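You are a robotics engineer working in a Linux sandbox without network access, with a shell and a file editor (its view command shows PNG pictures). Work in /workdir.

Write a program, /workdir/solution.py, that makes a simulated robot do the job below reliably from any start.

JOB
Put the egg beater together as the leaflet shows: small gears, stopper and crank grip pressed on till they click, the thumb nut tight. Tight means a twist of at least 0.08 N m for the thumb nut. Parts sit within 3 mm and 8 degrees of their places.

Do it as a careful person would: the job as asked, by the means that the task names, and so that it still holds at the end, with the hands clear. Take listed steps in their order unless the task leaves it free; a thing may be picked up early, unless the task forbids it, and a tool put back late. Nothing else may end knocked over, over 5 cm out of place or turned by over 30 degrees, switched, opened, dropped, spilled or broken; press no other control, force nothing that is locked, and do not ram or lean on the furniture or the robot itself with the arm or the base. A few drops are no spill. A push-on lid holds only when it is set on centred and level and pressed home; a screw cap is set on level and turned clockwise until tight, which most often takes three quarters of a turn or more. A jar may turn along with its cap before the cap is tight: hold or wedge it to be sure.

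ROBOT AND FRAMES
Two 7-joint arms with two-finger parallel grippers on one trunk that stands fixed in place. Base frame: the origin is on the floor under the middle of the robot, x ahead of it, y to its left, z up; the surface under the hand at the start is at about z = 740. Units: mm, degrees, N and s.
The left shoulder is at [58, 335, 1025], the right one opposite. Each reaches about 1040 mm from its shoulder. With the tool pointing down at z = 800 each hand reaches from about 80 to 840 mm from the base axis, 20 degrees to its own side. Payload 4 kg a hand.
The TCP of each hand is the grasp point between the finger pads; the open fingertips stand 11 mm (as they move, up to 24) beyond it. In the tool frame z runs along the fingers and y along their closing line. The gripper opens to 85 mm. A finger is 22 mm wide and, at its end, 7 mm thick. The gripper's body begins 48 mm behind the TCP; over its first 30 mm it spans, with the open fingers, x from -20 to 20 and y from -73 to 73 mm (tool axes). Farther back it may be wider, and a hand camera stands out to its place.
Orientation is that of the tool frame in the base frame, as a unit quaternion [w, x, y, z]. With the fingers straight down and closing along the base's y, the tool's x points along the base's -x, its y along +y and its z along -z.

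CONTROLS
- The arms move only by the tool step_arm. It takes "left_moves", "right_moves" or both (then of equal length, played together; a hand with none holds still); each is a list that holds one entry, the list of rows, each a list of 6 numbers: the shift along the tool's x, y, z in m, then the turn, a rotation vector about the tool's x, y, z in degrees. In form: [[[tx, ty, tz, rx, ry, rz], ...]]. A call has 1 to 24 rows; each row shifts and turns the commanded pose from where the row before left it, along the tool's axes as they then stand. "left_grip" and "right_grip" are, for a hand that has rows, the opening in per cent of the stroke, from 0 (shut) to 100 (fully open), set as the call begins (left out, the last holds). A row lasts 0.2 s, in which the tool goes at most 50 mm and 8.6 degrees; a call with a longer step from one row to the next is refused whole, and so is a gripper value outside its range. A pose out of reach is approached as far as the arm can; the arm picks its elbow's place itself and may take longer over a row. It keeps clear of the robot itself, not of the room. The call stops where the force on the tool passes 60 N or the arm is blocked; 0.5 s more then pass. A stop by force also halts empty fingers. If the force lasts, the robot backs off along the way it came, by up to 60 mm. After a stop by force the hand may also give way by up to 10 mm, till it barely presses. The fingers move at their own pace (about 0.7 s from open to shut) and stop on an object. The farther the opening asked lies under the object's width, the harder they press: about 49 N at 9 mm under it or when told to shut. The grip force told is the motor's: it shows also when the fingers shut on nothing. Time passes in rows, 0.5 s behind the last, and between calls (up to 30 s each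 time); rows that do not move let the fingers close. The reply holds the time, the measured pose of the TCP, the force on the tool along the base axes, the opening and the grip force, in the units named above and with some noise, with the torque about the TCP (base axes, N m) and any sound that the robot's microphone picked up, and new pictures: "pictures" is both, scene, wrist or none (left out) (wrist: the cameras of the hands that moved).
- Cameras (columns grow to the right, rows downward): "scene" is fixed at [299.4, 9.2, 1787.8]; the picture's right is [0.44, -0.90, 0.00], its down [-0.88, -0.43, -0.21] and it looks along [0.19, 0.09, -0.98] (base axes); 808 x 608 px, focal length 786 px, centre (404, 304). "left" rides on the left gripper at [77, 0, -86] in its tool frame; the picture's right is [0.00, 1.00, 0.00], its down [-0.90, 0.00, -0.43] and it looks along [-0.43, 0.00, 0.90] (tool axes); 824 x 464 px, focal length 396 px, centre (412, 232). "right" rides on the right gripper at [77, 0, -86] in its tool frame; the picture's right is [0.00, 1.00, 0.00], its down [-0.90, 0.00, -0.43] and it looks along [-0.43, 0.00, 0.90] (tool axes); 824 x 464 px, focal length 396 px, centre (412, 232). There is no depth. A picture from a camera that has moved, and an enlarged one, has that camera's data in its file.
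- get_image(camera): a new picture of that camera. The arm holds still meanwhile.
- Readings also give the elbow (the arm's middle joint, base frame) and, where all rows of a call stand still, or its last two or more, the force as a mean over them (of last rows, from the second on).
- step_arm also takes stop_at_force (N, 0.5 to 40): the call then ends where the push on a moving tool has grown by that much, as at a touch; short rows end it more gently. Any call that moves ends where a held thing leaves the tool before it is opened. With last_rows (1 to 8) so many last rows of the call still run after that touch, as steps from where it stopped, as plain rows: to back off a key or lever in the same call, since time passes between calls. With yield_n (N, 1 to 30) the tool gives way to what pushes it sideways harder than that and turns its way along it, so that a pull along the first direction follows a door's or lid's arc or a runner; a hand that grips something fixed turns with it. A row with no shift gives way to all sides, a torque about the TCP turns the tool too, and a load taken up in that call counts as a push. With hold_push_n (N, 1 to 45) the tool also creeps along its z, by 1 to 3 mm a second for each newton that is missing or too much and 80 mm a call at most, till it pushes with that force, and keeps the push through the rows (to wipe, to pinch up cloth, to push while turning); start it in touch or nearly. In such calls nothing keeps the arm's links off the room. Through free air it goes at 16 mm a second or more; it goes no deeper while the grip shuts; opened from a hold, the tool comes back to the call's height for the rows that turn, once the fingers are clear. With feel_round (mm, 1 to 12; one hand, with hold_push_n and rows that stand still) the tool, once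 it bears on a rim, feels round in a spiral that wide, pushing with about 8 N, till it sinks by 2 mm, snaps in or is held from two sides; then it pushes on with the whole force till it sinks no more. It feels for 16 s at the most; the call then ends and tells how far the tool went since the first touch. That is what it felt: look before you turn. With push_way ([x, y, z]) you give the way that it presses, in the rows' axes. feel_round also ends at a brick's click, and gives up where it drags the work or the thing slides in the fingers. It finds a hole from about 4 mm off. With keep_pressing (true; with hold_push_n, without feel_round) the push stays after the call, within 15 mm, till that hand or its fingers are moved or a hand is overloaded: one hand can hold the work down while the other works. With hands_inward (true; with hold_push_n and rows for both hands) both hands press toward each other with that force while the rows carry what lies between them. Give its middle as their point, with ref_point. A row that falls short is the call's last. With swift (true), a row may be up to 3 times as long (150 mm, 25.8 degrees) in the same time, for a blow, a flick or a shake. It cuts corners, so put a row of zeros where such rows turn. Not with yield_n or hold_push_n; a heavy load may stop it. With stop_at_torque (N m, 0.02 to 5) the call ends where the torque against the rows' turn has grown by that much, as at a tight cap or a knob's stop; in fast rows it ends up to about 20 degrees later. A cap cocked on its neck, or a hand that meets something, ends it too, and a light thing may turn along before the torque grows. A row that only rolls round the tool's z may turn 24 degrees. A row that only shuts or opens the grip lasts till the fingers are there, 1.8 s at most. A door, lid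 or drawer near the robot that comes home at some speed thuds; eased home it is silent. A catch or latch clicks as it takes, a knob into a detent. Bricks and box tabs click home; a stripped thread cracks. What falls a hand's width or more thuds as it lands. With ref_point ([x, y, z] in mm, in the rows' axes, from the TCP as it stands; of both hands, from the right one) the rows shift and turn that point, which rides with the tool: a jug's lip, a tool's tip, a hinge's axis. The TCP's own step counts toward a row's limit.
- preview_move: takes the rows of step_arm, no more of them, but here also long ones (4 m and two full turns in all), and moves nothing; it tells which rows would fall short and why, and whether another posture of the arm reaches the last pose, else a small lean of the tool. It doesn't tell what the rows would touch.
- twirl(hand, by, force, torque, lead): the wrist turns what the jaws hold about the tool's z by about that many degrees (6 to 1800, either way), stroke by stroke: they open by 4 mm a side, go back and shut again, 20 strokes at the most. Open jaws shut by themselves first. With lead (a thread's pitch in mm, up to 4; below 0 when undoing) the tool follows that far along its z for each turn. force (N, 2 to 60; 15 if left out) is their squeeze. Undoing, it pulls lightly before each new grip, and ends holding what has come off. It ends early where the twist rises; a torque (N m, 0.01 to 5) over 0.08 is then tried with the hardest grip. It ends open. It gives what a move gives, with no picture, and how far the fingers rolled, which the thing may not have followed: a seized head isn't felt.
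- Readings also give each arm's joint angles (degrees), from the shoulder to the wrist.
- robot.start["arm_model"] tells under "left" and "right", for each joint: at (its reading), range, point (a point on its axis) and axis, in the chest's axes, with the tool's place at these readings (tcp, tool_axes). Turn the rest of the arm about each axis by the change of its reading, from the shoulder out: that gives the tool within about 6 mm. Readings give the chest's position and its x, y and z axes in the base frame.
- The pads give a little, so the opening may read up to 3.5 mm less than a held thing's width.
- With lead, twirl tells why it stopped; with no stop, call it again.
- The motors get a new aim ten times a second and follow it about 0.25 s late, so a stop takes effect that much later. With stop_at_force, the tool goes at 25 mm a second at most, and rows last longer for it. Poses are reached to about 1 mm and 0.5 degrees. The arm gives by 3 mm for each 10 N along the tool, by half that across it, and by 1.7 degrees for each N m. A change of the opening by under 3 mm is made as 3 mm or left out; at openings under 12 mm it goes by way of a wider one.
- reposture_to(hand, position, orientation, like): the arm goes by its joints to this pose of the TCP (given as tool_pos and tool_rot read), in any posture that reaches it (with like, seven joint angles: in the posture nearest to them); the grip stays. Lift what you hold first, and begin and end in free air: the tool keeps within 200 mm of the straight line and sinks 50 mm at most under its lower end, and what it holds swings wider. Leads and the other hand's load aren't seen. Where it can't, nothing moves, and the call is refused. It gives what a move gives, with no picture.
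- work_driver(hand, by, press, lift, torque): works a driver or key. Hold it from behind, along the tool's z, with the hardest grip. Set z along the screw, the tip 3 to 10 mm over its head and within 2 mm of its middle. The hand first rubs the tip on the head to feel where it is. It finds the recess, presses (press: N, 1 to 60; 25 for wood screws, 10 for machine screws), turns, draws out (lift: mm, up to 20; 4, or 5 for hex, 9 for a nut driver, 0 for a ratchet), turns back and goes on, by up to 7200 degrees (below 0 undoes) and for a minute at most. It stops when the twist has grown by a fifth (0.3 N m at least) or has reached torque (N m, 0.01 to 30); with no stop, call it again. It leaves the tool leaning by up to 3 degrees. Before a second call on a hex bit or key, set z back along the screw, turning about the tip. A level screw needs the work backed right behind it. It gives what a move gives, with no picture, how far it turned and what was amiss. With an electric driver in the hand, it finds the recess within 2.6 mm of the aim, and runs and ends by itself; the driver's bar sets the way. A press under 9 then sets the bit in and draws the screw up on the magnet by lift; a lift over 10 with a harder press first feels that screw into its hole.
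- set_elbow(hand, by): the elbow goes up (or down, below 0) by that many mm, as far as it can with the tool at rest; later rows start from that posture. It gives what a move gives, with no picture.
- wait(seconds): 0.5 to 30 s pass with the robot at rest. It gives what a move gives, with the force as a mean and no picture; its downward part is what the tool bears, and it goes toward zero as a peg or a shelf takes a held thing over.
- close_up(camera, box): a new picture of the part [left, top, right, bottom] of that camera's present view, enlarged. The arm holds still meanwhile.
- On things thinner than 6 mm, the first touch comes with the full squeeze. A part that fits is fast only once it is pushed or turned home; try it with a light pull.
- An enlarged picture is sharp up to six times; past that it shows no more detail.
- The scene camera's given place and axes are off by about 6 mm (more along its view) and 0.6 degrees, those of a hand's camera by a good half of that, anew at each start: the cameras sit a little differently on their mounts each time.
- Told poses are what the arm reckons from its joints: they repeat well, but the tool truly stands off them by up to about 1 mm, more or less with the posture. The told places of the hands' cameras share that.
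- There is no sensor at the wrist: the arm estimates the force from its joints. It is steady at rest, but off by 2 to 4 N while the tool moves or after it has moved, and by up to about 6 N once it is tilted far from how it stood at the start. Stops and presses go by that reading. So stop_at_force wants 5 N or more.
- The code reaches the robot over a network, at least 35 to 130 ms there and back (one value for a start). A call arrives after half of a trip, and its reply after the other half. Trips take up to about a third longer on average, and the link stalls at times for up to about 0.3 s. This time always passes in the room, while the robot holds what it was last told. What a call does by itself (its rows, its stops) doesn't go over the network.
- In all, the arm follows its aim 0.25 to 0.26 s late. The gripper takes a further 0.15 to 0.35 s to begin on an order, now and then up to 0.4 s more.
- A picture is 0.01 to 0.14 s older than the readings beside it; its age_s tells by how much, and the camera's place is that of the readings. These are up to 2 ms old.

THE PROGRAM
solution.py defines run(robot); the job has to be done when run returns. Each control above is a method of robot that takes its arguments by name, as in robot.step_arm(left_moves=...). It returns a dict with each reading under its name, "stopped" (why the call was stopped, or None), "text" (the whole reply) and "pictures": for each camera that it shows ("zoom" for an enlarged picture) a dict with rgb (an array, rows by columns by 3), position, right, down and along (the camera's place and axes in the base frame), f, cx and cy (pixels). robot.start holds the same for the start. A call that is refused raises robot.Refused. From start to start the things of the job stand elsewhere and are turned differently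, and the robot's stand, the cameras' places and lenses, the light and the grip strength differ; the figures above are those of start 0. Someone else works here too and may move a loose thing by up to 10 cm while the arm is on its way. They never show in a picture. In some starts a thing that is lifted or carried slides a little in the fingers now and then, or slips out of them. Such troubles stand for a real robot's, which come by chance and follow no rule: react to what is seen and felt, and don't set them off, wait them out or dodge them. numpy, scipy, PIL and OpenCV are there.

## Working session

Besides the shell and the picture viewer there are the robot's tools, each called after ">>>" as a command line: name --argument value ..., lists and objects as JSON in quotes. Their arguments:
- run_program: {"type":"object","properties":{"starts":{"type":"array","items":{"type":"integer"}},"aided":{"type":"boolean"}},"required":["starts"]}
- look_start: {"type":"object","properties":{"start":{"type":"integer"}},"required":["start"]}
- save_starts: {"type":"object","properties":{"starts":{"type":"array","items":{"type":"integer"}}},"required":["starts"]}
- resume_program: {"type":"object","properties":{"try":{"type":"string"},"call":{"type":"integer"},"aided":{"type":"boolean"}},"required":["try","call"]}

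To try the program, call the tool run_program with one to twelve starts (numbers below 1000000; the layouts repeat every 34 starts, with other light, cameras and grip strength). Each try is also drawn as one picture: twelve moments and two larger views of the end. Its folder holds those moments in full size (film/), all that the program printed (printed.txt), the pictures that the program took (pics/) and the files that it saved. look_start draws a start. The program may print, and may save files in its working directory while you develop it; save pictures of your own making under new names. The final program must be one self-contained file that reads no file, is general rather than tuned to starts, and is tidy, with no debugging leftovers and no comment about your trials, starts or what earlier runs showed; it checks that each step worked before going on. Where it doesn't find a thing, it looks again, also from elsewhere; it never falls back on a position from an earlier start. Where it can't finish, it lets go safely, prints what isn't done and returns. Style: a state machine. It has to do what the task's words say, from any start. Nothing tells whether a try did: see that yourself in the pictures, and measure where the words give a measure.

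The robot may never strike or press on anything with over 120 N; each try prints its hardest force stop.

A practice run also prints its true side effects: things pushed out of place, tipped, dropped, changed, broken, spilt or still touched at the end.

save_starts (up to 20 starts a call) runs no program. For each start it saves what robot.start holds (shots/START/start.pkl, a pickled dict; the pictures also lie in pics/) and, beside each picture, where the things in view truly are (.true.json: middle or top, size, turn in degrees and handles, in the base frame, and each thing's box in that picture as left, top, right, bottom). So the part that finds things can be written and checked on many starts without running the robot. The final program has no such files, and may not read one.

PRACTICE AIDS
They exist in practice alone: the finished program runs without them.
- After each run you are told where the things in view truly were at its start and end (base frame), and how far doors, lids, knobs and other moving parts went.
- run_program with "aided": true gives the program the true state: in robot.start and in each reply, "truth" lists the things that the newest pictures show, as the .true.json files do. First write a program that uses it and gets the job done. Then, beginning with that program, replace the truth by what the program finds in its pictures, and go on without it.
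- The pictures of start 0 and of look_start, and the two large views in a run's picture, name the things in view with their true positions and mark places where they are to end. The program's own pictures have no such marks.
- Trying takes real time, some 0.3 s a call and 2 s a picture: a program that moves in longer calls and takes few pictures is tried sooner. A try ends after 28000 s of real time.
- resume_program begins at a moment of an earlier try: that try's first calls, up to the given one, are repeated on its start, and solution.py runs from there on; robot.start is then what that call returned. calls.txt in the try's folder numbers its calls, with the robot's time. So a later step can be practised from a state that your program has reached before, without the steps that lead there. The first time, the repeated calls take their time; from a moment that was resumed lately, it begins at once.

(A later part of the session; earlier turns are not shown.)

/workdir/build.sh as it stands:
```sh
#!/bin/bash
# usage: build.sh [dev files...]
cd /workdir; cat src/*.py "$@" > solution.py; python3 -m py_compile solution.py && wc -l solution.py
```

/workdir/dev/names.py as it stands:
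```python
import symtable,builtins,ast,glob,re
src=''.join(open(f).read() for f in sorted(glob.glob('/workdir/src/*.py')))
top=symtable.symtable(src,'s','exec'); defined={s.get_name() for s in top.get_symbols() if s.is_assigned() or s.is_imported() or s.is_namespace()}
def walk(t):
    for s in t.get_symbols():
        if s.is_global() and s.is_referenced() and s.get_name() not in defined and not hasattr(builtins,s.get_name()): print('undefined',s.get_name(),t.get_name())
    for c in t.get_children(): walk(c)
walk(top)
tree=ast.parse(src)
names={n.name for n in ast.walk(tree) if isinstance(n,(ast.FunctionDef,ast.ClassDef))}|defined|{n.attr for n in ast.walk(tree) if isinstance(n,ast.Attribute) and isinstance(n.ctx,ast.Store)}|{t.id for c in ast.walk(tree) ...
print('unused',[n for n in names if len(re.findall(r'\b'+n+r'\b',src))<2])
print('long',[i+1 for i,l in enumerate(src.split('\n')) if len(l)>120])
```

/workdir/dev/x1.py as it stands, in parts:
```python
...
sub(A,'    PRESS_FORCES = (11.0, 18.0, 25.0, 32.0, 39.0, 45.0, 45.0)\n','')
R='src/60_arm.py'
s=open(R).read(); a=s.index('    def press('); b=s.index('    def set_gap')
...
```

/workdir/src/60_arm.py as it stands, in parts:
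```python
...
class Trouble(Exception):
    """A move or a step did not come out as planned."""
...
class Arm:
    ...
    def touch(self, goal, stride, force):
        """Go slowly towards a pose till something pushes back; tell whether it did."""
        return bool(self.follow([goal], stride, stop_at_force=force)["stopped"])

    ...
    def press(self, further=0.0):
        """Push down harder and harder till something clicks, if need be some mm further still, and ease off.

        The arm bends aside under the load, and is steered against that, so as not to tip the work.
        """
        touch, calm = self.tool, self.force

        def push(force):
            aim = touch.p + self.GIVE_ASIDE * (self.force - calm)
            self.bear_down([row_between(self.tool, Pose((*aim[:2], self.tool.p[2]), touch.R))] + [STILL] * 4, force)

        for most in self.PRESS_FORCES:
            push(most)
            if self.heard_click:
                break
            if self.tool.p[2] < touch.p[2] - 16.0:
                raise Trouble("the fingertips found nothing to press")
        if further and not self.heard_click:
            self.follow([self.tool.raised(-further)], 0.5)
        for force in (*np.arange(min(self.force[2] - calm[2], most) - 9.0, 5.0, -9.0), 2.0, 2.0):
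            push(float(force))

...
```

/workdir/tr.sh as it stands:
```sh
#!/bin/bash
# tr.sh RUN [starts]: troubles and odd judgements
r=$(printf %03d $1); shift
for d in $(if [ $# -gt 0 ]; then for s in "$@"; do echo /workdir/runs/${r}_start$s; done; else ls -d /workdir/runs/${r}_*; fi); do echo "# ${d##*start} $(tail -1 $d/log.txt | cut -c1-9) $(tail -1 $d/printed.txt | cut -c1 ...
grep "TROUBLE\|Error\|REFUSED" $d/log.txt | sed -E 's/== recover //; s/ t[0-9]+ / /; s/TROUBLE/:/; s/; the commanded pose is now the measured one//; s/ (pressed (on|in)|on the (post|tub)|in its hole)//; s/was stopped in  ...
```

>>> run_program --starts '[239,252,253,256,257,258,259,260,261,262]' --aided true

```text
start 239: the program ran to its end; ended at 1468 s after 921 calls; force stops 0; side effects: none; picture: runs/045_start239/film.png
truly, at the start (base frame, mm): beater tub middle [503.0, -15.0, 788.0], turned -85.0 degrees; gear deck middle [547.0, 215.0, 774.0], turned -83.0 degrees; whisk head middle [485.0, -212.0, 767.0], turned 56.0 degrees; whisk head middle [519.0, -351.0, 767.0], turned -58.0 degrees; crank wheel middle [406.0, 201.0, 764.0], turned 110.0 degrees; steel collar middle [359.0, -267.0, 751.0], turned 176.0 degrees; small gear middle [693.0, -269.0, 754.0], turned 151.0 degrees; small gear middle [652.0, -95.0, 754.0], turned 171.0 degrees; thumb nut middle [659.0, -170.0, 756.0], turned 82.0 degrees; crank grip middle [599.0, -241.0, 758.0], turned -94.0 degrees; filler stopper middle [367.0, -127.0, 757.0], turned 160.0 degrees; whisk stand middle [623.0, -345.0, 782.0], turned -91.0 degrees; egg beater board middle [526.0, -109.0, 744.0], turned -91.0 degrees
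truly, at the end (base frame, mm): beater tub middle [507.0, -16.0, 788.0], turned -85.0 degrees; gear deck middle [507.0, -16.0, 848.0], turned 94.0 degrees; whisk head middle [503.0, 28.0, 810.0], turned -8.0 degrees; whisk head middle [511.0, -60.0, 810.0], turned 79.0 degrees; crank wheel middle [505.0, 2.0, 854.0], turned 95.0 degrees; steel collar middle [507.0, -16.0, 861.0], turned -34.0 degrees; small gear middle [511.0, -60.0, 843.0], turned -101.0 degrees; small gear middle [503.0, 28.0, 843.0], turned 109.0 degrees; thumb nut middle [507.0, -16.0, 873.0], turned 171.0 degrees; crank grip middle [502.0, 42.0, 874.0], turned -54.0 degrees; filler stopper middle [542.0, 56.0, 837.0], turned 109.0 degrees; egg carrier middle [575.0, 475.0, 770.0], turned -90.0 degrees; red napkin middle [556.0, -672.0, 756.0], its own corners [[517.0, -700.0, 741.0], [461.0, -635.0, 741.0], [537.0, -576.0, 750.0], [666.0, -762.0, 741.0]], 27% lying open; egg carrier middle [575.0, 665.0, 770.0], turned -90.0 degrees; whisk stand middle [624.0, -345.0, 782.0], turned -91.0 degrees
Setback at 'second whisk in its hole': the whisk is not where it was.
Setback at 'first small gear pressed on': the fingers missed the small gear.
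The egg beater is put together.

start 252: the program ran to its end; ended at 1311 s after 797 calls; force stops 0; side effects: none; picture: runs/045_start252/film.png
truly, at the start (base frame, mm): beater tub middle [576.0, -186.0, 788.0], turned -88.0 degrees; gear deck middle [639.0, 88.0, 774.0], turned -71.0 degrees; whisk head middle [723.0, -294.0, 763.0], turned 46.0 degrees; whisk head middle [766.0, -450.0, 759.0], turned 42.0 degrees; crank wheel middle [437.0, 51.0, 764.0], turned 90.0 degrees; steel collar middle [436.0, -379.0, 751.0], turned 64.0 degrees; small gear middle [514.0, -19.0, 754.0], turned -168.0 degrees; small gear middle [469.0, -154.0, 754.0], turned -126.0 degrees; thumb nut middle [523.0, -315.0, 756.0], turned 95.0 degrees; crank grip middle [397.0, -205.0, 758.0], turned 115.0 degrees; filler stopper middle [440.0, -450.0, 757.0], turned 94.0 degrees; egg beater board middle [546.0, -187.0, 744.0], turned -88.0 degrees; whisk stand middle [653.0, -419.0, 782.0], turned -88.0 degrees
truly, at the end (base frame, mm): beater tub middle [578.0, -182.0, 788.0], turned -90.0 degrees; gear deck middle [578.0, -181.0, 848.0], turned -90.0 degrees; whisk head middle [578.0, -224.0, 810.0], turned -154.0 degrees; whisk head middle [578.0, -136.0, 810.0], turned -80.0 degrees; crank wheel middle [579.0, -200.0, 854.0], turned -91.0 degrees; steel collar middle [579.0, -181.0, 860.0], turned 84.0 degrees; small gear middle [578.0, -136.0, 843.0], turned 102.0 degrees; small gear middle [578.0, -224.0, 843.0], turned -15.0 degrees; thumb nut middle [578.0, -181.0, 873.0], turned -77.0 degrees; crank grip middle [578.0, -239.0, 874.0], turned 82.0 degrees; filler stopper middle [538.0, -250.0, 837.0], turned 103.0 degrees; whisk stand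 middle [653.0, -418.0, 782.0], turned -88.0 degrees; red napkin middle [606.0, -672.0, 756.0], its own corners [[567.0, -700.0, 741.0], [511.0, -634.0, 741.0], [587.0, -576.0, 750.0], [716.0, -762.0, 741.0]], 27% lying open
The egg beater is put together.

start 253: the program ran to its end; ended at 1333 s after 808 calls; force stops 0; side effects: none; picture: runs/045_start253/film.png
truly, at the start (base frame, mm): beater tub middle [583.0, 109.0, 788.0], turned -83.0 degrees; gear deck middle [631.0, 347.0, 774.0], turned -78.0 degrees; whisk head middle [518.0, -109.0, 767.0], turned -86.0 degrees; whisk head middle [520.0, -19.0, 767.0], turned 6.0 degrees; crank wheel middle [487.0, 409.0, 764.0], turned -4.0 degrees; steel collar middle [692.0, 82.0, 751.0], turned 128.0 degrees; small gear middle [730.0, -155.0, 754.0], turned -126.0 degrees; small gear middle [479.0, -209.0, 754.0], turned -154.0 degrees; thumb nut middle [714.0, 174.0, 756.0], turned 163.0 degrees; crank grip middle [364.0, 178.0, 750.0], turned 103.0 degrees; filler stopper middle [437.0, 35.0, 760.0], turned -65.0 degrees; egg beater board middle [565.0, 50.0, 744.0], turned -90.0 degrees; whisk stand middle [663.0, -186.0, 782.0], turned -90.0 degrees
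truly, at the end (base frame, mm): beater tub middle [586.0, 108.0, 788.0], turned -84.0 degrees; gear deck middle [587.0, 108.0, 848.0], turned -84.0 degrees; whisk head middle [583.0, 152.0, 810.0], turned 57.0 degrees; whisk head middle [591.0, 65.0, 810.0], turned 47.0 degrees; crank wheel middle [588.0, 91.0, 854.0], turned -85.0 degrees; steel collar middle [587.0, 109.0, 860.0], turned -1.0 degrees; small gear middle [591.0, 65.0, 843.0], turned -67.0 degrees; small gear middle [583.0, 152.0, 843.0], turned 140.0 degrees; thumb nut middle [587.0, 108.0, 873.0], turned 59.0 degrees; crank grip middle [592.0, 51.0, 874.0], turned 82.0 degrees; filler stopper middle [554.0, 36.0, 837.0], turned -90.0 degrees; egg bread half middle [430.0, -665.0, 748.0], turned -86.0 degrees; egg bread half middle [518.0, -665.0, 748.0], turned -93.0 degrees; red napkin middle [606.0, -472.0, 756.0], its own corners [[567.0, -500.0, 741.0], [511.0, -434.0, 741.0], [587.0, -376.0, 750.0], [716.0, -562.0, 741.0]], 27% lying open
The egg beater is put together.

start 256: the program ran to its end; ended at 1376 s after 828 calls; force stops 0; side effects: none; picture: runs/045_start256/film.png
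truly, at the start (base frame, mm): beater tub middle [500.0, 43.0, 788.0], turned -19.0 degrees; gear deck middle [704.0, 156.0, 774.0], turned 72.0 degrees; whisk head middle [482.0, -294.0, 767.0], turned 65.0 degrees; whisk head middle [790.0, -468.0, 759.0], turned -32.0 degrees; crank wheel middle [466.0, 228.0, 764.0], turned 151.0 degrees; steel collar middle [740.0, -51.0, 751.0], turned -84.0 degrees; small gear middle [518.0, -201.0, 754.0], turned 59.0 degrees; small gear middle [493.0, -141.0, 754.0], turned -70.0 degrees; thumb nut middle [613.0, -322.0, 756.0], turned 161.0 degrees; crank grip middle [728.0, -91.0, 758.0], turned 54.0 degrees; filler stopper middle [417.0, -324.0, 752.0], turned -88.0 degrees; whisk stand middle [709.0, -294.0, 782.0], turned -88.0 degrees; red napkin middle [656.0, -622.0, 756.0], its own corners [[617.0, -650.0, 741.0], [561.0, -585.0, 741.0], [637.0, -526.0, 750.0], [766.0, -712.0, 741.0]], 27% lying open; egg beater board middle [602.0, -62.0, 744.0], turned -88.0 degrees
truly, at the end (base frame, mm): beater tub middle [503.0, 48.0, 788.0], turned -20.0 degrees; gear deck middle [502.0, 48.0, 848.0], turned -20.0 degrees; whisk head middle [543.0, 33.0, 810.0], turned -173.0 degrees; whisk head middle [460.0, 65.0, 810.0], turned 78.0 degrees; crank wheel middle [519.0, 42.0, 854.0], turned -19.0 degrees; steel collar middle [502.0, 48.0, 860.0], turned -63.0 degrees; small gear middle [460.0, 65.0, 843.0], turned 57.0 degrees; small gear middle [543.0, 33.0, 843.0], turned -108.0 degrees; thumb nut middle [502.0, 48.0, 873.0], turned 138.0 degrees; crank grip middle [556.0, 29.0, 874.0], turned -142.0 degrees; filler stopper middle [553.0, -13.0, 837.0], turned 58.0 degrees; red napkin middle [656.0, -622.0, 756.0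], its own corners [[617.0, -650.0, 741.0], [561.0, -585.0, 741.0], [637.0, -526.0, 750.0], [766.0, -712.0, 741.0]], 27% lying open; egg carrier middle [675.0, 525.0, 770.0], turned -90.0 degrees; egg bread half middle [480.0, -815.0, 748.0], turned -86.0 degrees
The egg beater is put together.

start 257: the program ran to its end; ended at 1339 s after 815 calls; force stops 0; side effects: none; picture: runs/045_start257/film.png
truly, at the start (base frame, mm): beater tub middle [514.0, 2.0, 788.0], turned 35.0 degrees; gear deck middle [643.0, 318.0, 773.0], turned -7.0 degrees; whisk head middle [526.0, -285.0, 767.0], turned -109.0 degrees; whisk head middle [370.0, -188.0, 763.0], turned -51.0 degrees; crank wheel middle [394.0, 277.0, 764.0], turned -23.0 degrees; steel collar middle [490.0, 181.0, 751.0], turned 49.0 degrees; small gear middle [425.0, -262.0, 754.0], turned -76.0 degrees; small gear middle [651.0, 19.0, 754.0], turned -157.0 degrees; thumb nut middle [673.0, 105.0, 756.0], turned 130.0 degrees; crank grip middle [446.0, -218.0, 758.0], turned -105.0 degrees; filler stopper middle [680.0, -364.0, 757.0], turned -65.0 degrees; whisk stand middle [634.0, -248.0, 782.0], turned -90.0 degrees; egg beater board middle [534.0, -13.0, 744.0], turned -90.0 degrees; red napkin middle [556.0, -522.0, 756.0], its own corners [[517.0, -550.0, 741.0], [461.0, -485.0, 741.0], [537.0, -426.0, 750.0], [666.0, -612.0, 741.0]], 27% lying open
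truly, at the end (base frame, mm): beater tub middle [515.0, 5.0, 788.0], turned 35.0 degrees; gear deck middle [515.0, 4.0, 848.0], turned 34.0 degrees; whisk head middle [479.0, -21.0, 810.0], turned 71.0 degrees; whisk head middle [552.0, 30.0, 810.0], turned 27.0 degrees; crank wheel middle [530.0, 14.0, 854.0], turned 35.0 degrees; steel collar middle [515.0, 4.0, 860.0], turned 101.0 degrees; small gear middle [479.0, -21.0, 843.0], turned 109.0 degrees; small gear middle [552.0, 30.0, 843.0], turned -133.0 degrees; thumb nut middle [515.0, 4.0, 873.0], turned 161.0 degrees; crank grip middle [562.0, 37.0, 874.0], turned -97.0 degrees; filler stopper middle [594.0, 10.0, 837.0], turned -22.0 degrees; red napkin middle [556.0, -522.0, 756.0], its own corners [[517.0, -550.0, 741.0], [461.0, -485.0, 741.0], [537.0, -426.0, 750.0], [666.0, -612.0, 741.0]], 27% lying open; egg bread half middle [380.0, -715.0, 748.0], turned -86.0 degrees; egg carrier middle [575.0, 625.0, 770.0], turned -90.0 degrees; egg bread half middle [468.0, -715.0, 748.0], turned -93.0 degrees
The egg beater is put together.

start 258: the program ran to its end; ended at 1249 s after 787 calls; force stops 0; side effects: none; picture: runs/045_start258/film.png
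truly, at the start (base frame, mm): beater tub middle [650.0, -134.0, 788.0], turned -57.0 degrees; gear deck middle [654.0, 164.0, 774.0], turned 51.0 degrees; whisk head middle [524.0, -437.0, 767.0], turned -67.0 degrees; whisk head middle [766.0, -375.0, 759.0], turned -43.0 degrees; crank wheel middle [464.0, -19.0, 764.0], turned -162.0 degrees; steel collar middle [513.0, 253.0, 751.0], turned -178.0 degrees; small gear middle [379.0, -92.0, 751.0], turned -77.0 degrees; small gear middle [507.0, -175.0, 754.0], turned 91.0 degrees; thumb nut middle [469.0, -407.0, 756.0], turned 144.0 degrees; crank grip middle [546.0, -4.0, 758.0], turned 175.0 degrees; filler stopper middle [524.0, -351.0, 757.0], turned 79.0 degrees; whisk stand middle [661.0, -345.0, 782.0], turned -90.0 degrees; red napkin middle [606.0, -622.0, 756.0], its own corners [[567.0, -650.0, 741.0], [511.0, -585.0, 741.0], [587.0, -526.0, 750.0], [716.0, -712.0, 741.0]], 27% lying open; egg beater board middle [560.0, -110.0, 744.0], turned -90.0 degrees
truly, at the end (base frame, mm): beater tub middle [652.0, -133.0, 788.0], turned -58.0 degrees; gear deck middle [652.0, -133.0, 848.0], turned 121.0 degrees; whisk head middle [675.0, -171.0, 810.0], turned -167.0 degrees; whisk head middle [629.0, -96.0, 810.0], turned -143.0 degrees; crank wheel middle [643.0, -118.0, 854.0], turned 121.0 degrees; steel collar middle [653.0, -133.0, 860.0], turned 127.0 degrees; small gear middle [675.0, -171.0, 843.0], turned 46.0 degrees; small gear middle [629.0, -96.0, 843.0], turned -133.0 degrees; thumb nut middle [652.0, -133.0, 873.0], turned -92.0 degrees; crank grip middle [622.0, -84.0, 874.0], turned 150.0 degrees; filler stopper middle [651.0, -53.0, 837.0], turned -56.0 degrees; red napkin middle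 [606.0, -622.0, 756.0], its own corners [[567.0, -650.0, 741.0], [511.0, -585.0, 741.0], [587.0, -526.0, 750.0], [716.0, -712.0, 741.0]], 27% lying open; egg carrier middle [625.0, 525.0, 770.0], turned -90.0 degrees; egg bread half middle [430.0, -815.0, 748.0], turned -86.0 degrees; whisk stand middle [661.0, -345.0, 782.0], turned -90.0 degrees
Setback at 'thumb nut tight': the thumb nut is not where it was.
The egg beater is put together.

start 259: the program ran to its end; ended at 1358 s after 802 calls; force stops 0; side effects: none; picture: runs/045_start259/film.png
truly, at the start (base frame, mm): beater tub middle [586.0, 26.0, 788.0], turned 170.0 degrees; gear deck middle [607.0, 194.0, 774.0], turned -91.0 degrees; whisk head middle [448.0, -18.0, 767.0], turned 79.0 degrees; whisk head middle [408.0, -122.0, 767.0], turned 140.0 degrees; crank wheel middle [489.0, 207.0, 764.0], turned -89.0 degrees; steel collar middle [375.0, 212.0, 751.0], turned -131.0 degrees; small gear middle [373.0, -257.0, 754.0], turned -138.0 degrees; small gear middle [424.0, -346.0, 754.0], turned 72.0 degrees; thumb nut middle [344.0, 120.0, 754.0], turned -147.0 degrees; crank grip middle [406.0, 75.0, 758.0], turned 87.0 degrees; filler stopper middle [545.0, -217.0, 757.0], turned 73.0 degrees; whisk stand middle [611.0, -276.0, 782.0], turned -91.0 degrees; egg beater board middle [516.0, -39.0, 744.0], turned -91.0 degrees
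truly, at the end (base frame, mm): beater tub middle [587.0, 24.0, 788.0], turned 169.0 degrees; gear deck middle [587.0, 24.0, 848.0], turned 168.0 degrees; whisk head middle [544.0, 33.0, 810.0], turned 104.0 degrees; whisk head middle [630.0, 15.0, 810.0], turned -159.0 degrees; crank wheel middle [570.0, 28.0, 854.0], turned 168.0 degrees; steel collar middle [587.0, 24.0, 860.0], turned 128.0 degrees; small gear middle [544.0, 33.0, 843.0], turned 31.0 degrees; small gear middle [630.0, 15.0, 843.0], turned -88.0 degrees; thumb nut middle [587.0, 24.0, 873.0], turned 49.0 degrees; crank grip middle [531.0, 36.0, 874.0], turned -87.0 degrees; filler stopper middle [528.0, 77.0, 837.0], turned -17.0 degrees; red napkin middle [556.0, -572.0, 756.0], its own corners [[517.0, -600.0, 741.0], [461.0, -535.0, 741.0], [537.0, -476.0, 750.0], [666.0, -662.0, 741.0]], 27% lying open; egg carrier middle [575.0, 575.0, 770.0], turned -90.0 degrees; egg bread half middle [380.0, -765.0, 748.0], turned -86.0 degrees; egg bread half middle [468.0, -765.0, 748.0], turned -93.0 degrees; egg bread half middle [556.0, -765.0, 748.0], turned -88.0 degrees
The egg beater is put together.

start 260: the program ran to its end; ended at 1319 s after 762 calls; force stops 0; side effects: none; picture: runs/045_start260/film.png
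truly, at the start (base frame, mm): beater tub middle [641.0, 41.0, 788.0], turned -88.0 degrees; gear deck middle [638.0, 377.0, 774.0], turned -1.0 degrees; whisk head middle [748.0, 97.0, 767.0], turned 37.0 degrees; whisk head middle [651.0, -416.0, 759.0], turned 40.0 degrees; crank wheel middle [472.0, 377.0, 764.0], turned 124.0 degrees; steel collar middle [439.0, 5.0, 750.0], turned -31.0 degrees; small gear middle [749.0, -329.0, 752.0], turned 162.0 degrees; small gear middle [764.0, -76.0, 754.0], turned 139.0 degrees; thumb nut middle [510.0, 110.0, 756.0], turned -115.0 degrees; crank grip middle [510.0, -98.0, 758.0], turned 97.0 degrees; filler stopper middle [459.0, -164.0, 757.0], turned 20.0 degrees; egg beater board middle [611.0, 40.0, 744.0], turned -88.0 degrees; whisk stand middle [717.0, -192.0, 782.0], turned -88.0 degrees
truly, at the end (base frame, mm): beater tub middle [645.0, 40.0, 788.0], turned -89.0 degrees; gear deck middle [645.0, 40.0, 848.0], turned -90.0 degrees; whisk head middle [646.0, -4.0, 810.0], turned -177.0 degrees; whisk head middle [645.0, 84.0, 810.0], turned 28.0 degrees; crank wheel middle [645.0, 23.0, 854.0], turned -90.0 degrees; steel collar middle [645.0, 41.0, 860.0], turned 107.0 degrees; small gear middle [645.0, 84.0, 843.0], turned -43.0 degrees; small gear middle [646.0, -4.0, 843.0], turned 134.0 degrees; thumb nut middle [645.0, 40.0, 873.0], turned 28.0 degrees; crank grip middle [645.0, -17.0, 874.0], turned -162.0 degrees; filler stopper middle [606.0, -29.0, 837.0], turned 20.0 degrees; egg bread half middle [480.0, -715.0, 748.0], turned -86.0 degrees; red napkin middle [655.0, -522.0, 755.0], its own corners [[617.0, -550.0, 741.0], [561.0, -485.0, 741.0], [616.0, -442.0, 746.0], [766.0, -612.0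, 741.0]], 27% lying open; egg bread half middle [568.0, -715.0, 748.0], turned -93.0 degrees; egg carrier middle [675.0, 625.0, 770.0], turned -90.0 degrees
The egg beater is put together.

start 261: the program ran to its end; ended at 1263 s after 760 calls; force stops 0; side effects: none; picture: runs/045_start261/film.png
truly, at the start (base frame, mm): beater tub middle [483.0, 48.0, 788.0], turned 87.0 degrees; gear deck middle [603.0, 266.0, 774.0], turned 25.0 degrees; whisk head middle [379.0, -191.0, 767.0], turned -31.0 degrees; whisk head middle [688.0, -263.0, 763.0], turned -114.0 degrees; crank wheel middle [361.0, 201.0, 764.0], turned -74.0 degrees; steel collar middle [631.0, 126.0, 751.0], turned -54.0 degrees; small gear middle [402.0, -246.0, 754.0], turned 1.0 degrees; small gear middle [327.0, -154.0, 751.0], turned -100.0 degrees; thumb nut middle [465.0, -212.0, 756.0], turned 93.0 degrees; crank grip middle [575.0, 138.0, 758.0], turned 92.0 degrees; filler stopper middle [316.0, 19.0, 749.0], turned 164.0 degrees; whisk stand middle [605.0, -175.0, 782.0], turned -90.0 degrees; egg beater board middle [505.0, 60.0, 744.0], turned -90.0 degrees; red napkin middle [556.0, -472.0, 756.0], its own corners [[517.0, -500.0, 741.0], [461.0, -435.0, 741.0], [537.0, -376.0, 750.0], [666.0, -562.0, 741.0]], 27% lying open
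truly, at the end (base frame, mm): beater tub middle [487.0, 52.0, 788.0], turned 87.0 degrees; gear deck middle [487.0, 52.0, 848.0], turned 87.0 degrees; whisk head middle [489.0, 96.0, 810.0], turned 30.0 degrees; whisk head middle [484.0, 8.0, 810.0], turned -138.0 degrees; crank wheel middle [487.0, 69.0, 854.0], turned 87.0 degrees; steel collar middle [487.0, 51.0, 860.0], turned -31.0 degrees; small gear middle [484.0, 8.0, 843.0], turned 101.0 degrees; small gear middle [489.0, 96.0, 843.0], turned 12.0 degrees; thumb nut middle [487.0, 52.0, 873.0], turned 178.0 degrees; crank grip middle [489.0, 109.0, 874.0], turned 109.0 degrees; filler stopper middle [531.0, 118.0, 837.0], turned -23.0 degrees; egg bread half middle [380.0, -665.0, 748.0], turned -86.0 degrees; red napkin middle [556.0, -472.0, 756.0], its own corners [[517.0, -500.0, 741.0], [461.0, -435.0, 741.0], [537.0, -376.0, 750.0], [666.0, -562.0, 741.0]], 27% lying open; egg bread half middle [468.0, -665.0, 748.0], turned -93.0 degrees; egg carrier middle [575.0, 675.0, 770.0], turned -90.0 degrees
The egg beater is put together.

start 262: the program ran to its end; ended at 1407 s after 846 calls; force stops 0; side effects: none; picture: runs/045_start262/film.png
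truly, at the start (base frame, mm): beater tub middle [543.0, -3.0, 788.0], turned -140.0 degrees; gear deck middle [582.0, 269.0, 774.0], turned 179.0 degrees; whisk head middle [550.0, -310.0, 767.0], turned 70.0 degrees; whisk head middle [474.0, -116.0, 767.0], turned 178.0 degrees; crank wheel middle [388.0, 363.0, 764.0], turned 144.0 degrees; steel collar middle [686.0, -34.0, 750.0], turned -18.0 degrees; small gear middle [626.0, -326.0, 754.0], turned -35.0 degrees; small gear middle [356.0, -51.0, 754.0], turned 131.0 degrees; thumb nut middle [406.0, 227.0, 756.0], turned -17.0 degrees; crank grip middle [346.0, -200.0, 758.0], turned -180.0 degrees; filler stopper middle [363.0, 48.0, 757.0], turned -178.0 degrees; whisk stand middle [609.0, -206.0, 782.0], turned -91.0 degrees; egg beater board middle [514.0, 31.0, 744.0], turned -91.0 degrees
truly, at the end (base frame, mm): beater tub middle [548.0, -2.0, 788.0], turned -141.0 degrees; gear deck middle [548.0, -2.0, 848.0], turned -142.0 degrees; whisk head middle [584.0, 25.0, 810.0], turned 87.0 degrees; whisk head middle [515.0, -29.0, 810.0], turned 93.0 degrees; crank wheel middle [535.0, -13.0, 854.0], turned -141.0 degrees; steel collar middle [549.0, -2.0, 860.0], turned 53.0 degrees; small gear middle [584.0, 25.0, 843.0], turned 114.0 degrees; small gear middle [515.0, -29.0, 843.0], turned -6.0 degrees; thumb nut middle [548.0, -2.0, 873.0], turned -161.0 degrees; crank grip middle [504.0, -38.0, 874.0], turned 156.0 degrees; filler stopper middle [469.0, -13.0, 837.0], turned 125.0 degrees; egg bread half middle [380.0, -665.0, 748.0], turned -86.0 degrees; egg bread half middle [468.0, -665.0, 748.0], turned -93.0 degrees; red napkin middle [556.0, -472.0, 756.0], its own corners [[517.0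, -500.0, 741.0], [461.0, -435.0, 741.0], [537.0, -376.0, 750.0], [666.0, -562.0, 741.0]], 27% lying open; egg bread half middle [556.0, -665.0, 748.0], turned -88.0 degrees; egg carrier middle [575.0, 675.0, 770.0], turned -90.0 degrees
The egg beater is put together.
```

```bash
cd /workdir; cp v/final_1.py solution.py; N=6 ./tr.sh 45;  for d in runs/045_*; do echo -n "${d##*start}: "; sed -n '/== look_it_over/,$p' $d/log.txt | grep "track_crank\|== set_crank" | awk '{printf "%s ", ($1=="==")?"set":$2}'; echo; done
```

```text
# 239 real 2281 The egg beater is put together.
@216 second whisk : the whisk is not where it was at pick:2361
@302 first small gear : the fingers missed the small gear at pick:2371
# 252 real 2184 The egg beater is put together.
# 253 real 2156 The egg beater is put together.
# 256 real 2217 The egg beater is put together.
# 257 real 2153 The egg beater is put together.
# 258 real 2042 The egg beater is put together.
@471 thumb nut tight : the thumb nut is not where it was at locate:2312
# 259 real 2147 The egg beater is put together.
# 260 real 2124 The egg beater is put together.
# 261 real 2040 The egg beater is put together.
# 262 real 2261 The egg beater is put together.
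239: 1.1 
252: 3.0 set -0.3 
253: -1.1 
256: 1.2 
257: -2.5 set 0.5 
258: 0.2 
259: -0.3 
260: 1.2 set -0.2 
261: 0.8 
262: 3.0 set 0.8 
```

```bash
cd /workdir; cat > /tmp/e7.py <<'X'
import sys,re; sys.path.insert(0,'dev'); from sub import sub
sub('src/60_arm.py','''            if self.heard_click:
                break
        if further''','''            if self.heard_click:
                break
            if self.tool.p[2] < touch.p[2] - 16.0:
                raise Trouble("the fingertips found nothing to press")
        if further''')
X
grep -q "found nothing to press" src/60_arm.py || python3 /tmp/e7.py; python3 dev/names.py; ./build.sh; cp solution.py v/final_2.py; diff v/final_1.py v/final_2.py
```

```text
unused ['__matmul__']
long []
2756 solution.py
1214a1215,1216
>             if self.tool.p[2] < touch.p[2] - 16.0:
>                 raise Trouble("the fingertips found nothing to press")
2694a2697
>         print(f"Setback at '{step.name}': {self.trouble}.")
2723c2726
<         if abs(work.crank_turn()) > 2.0 and self.crank_settings < 2:
---
>         if abs(work.crank_turn()) > 1.2 and self.crank_settings < 3:
```

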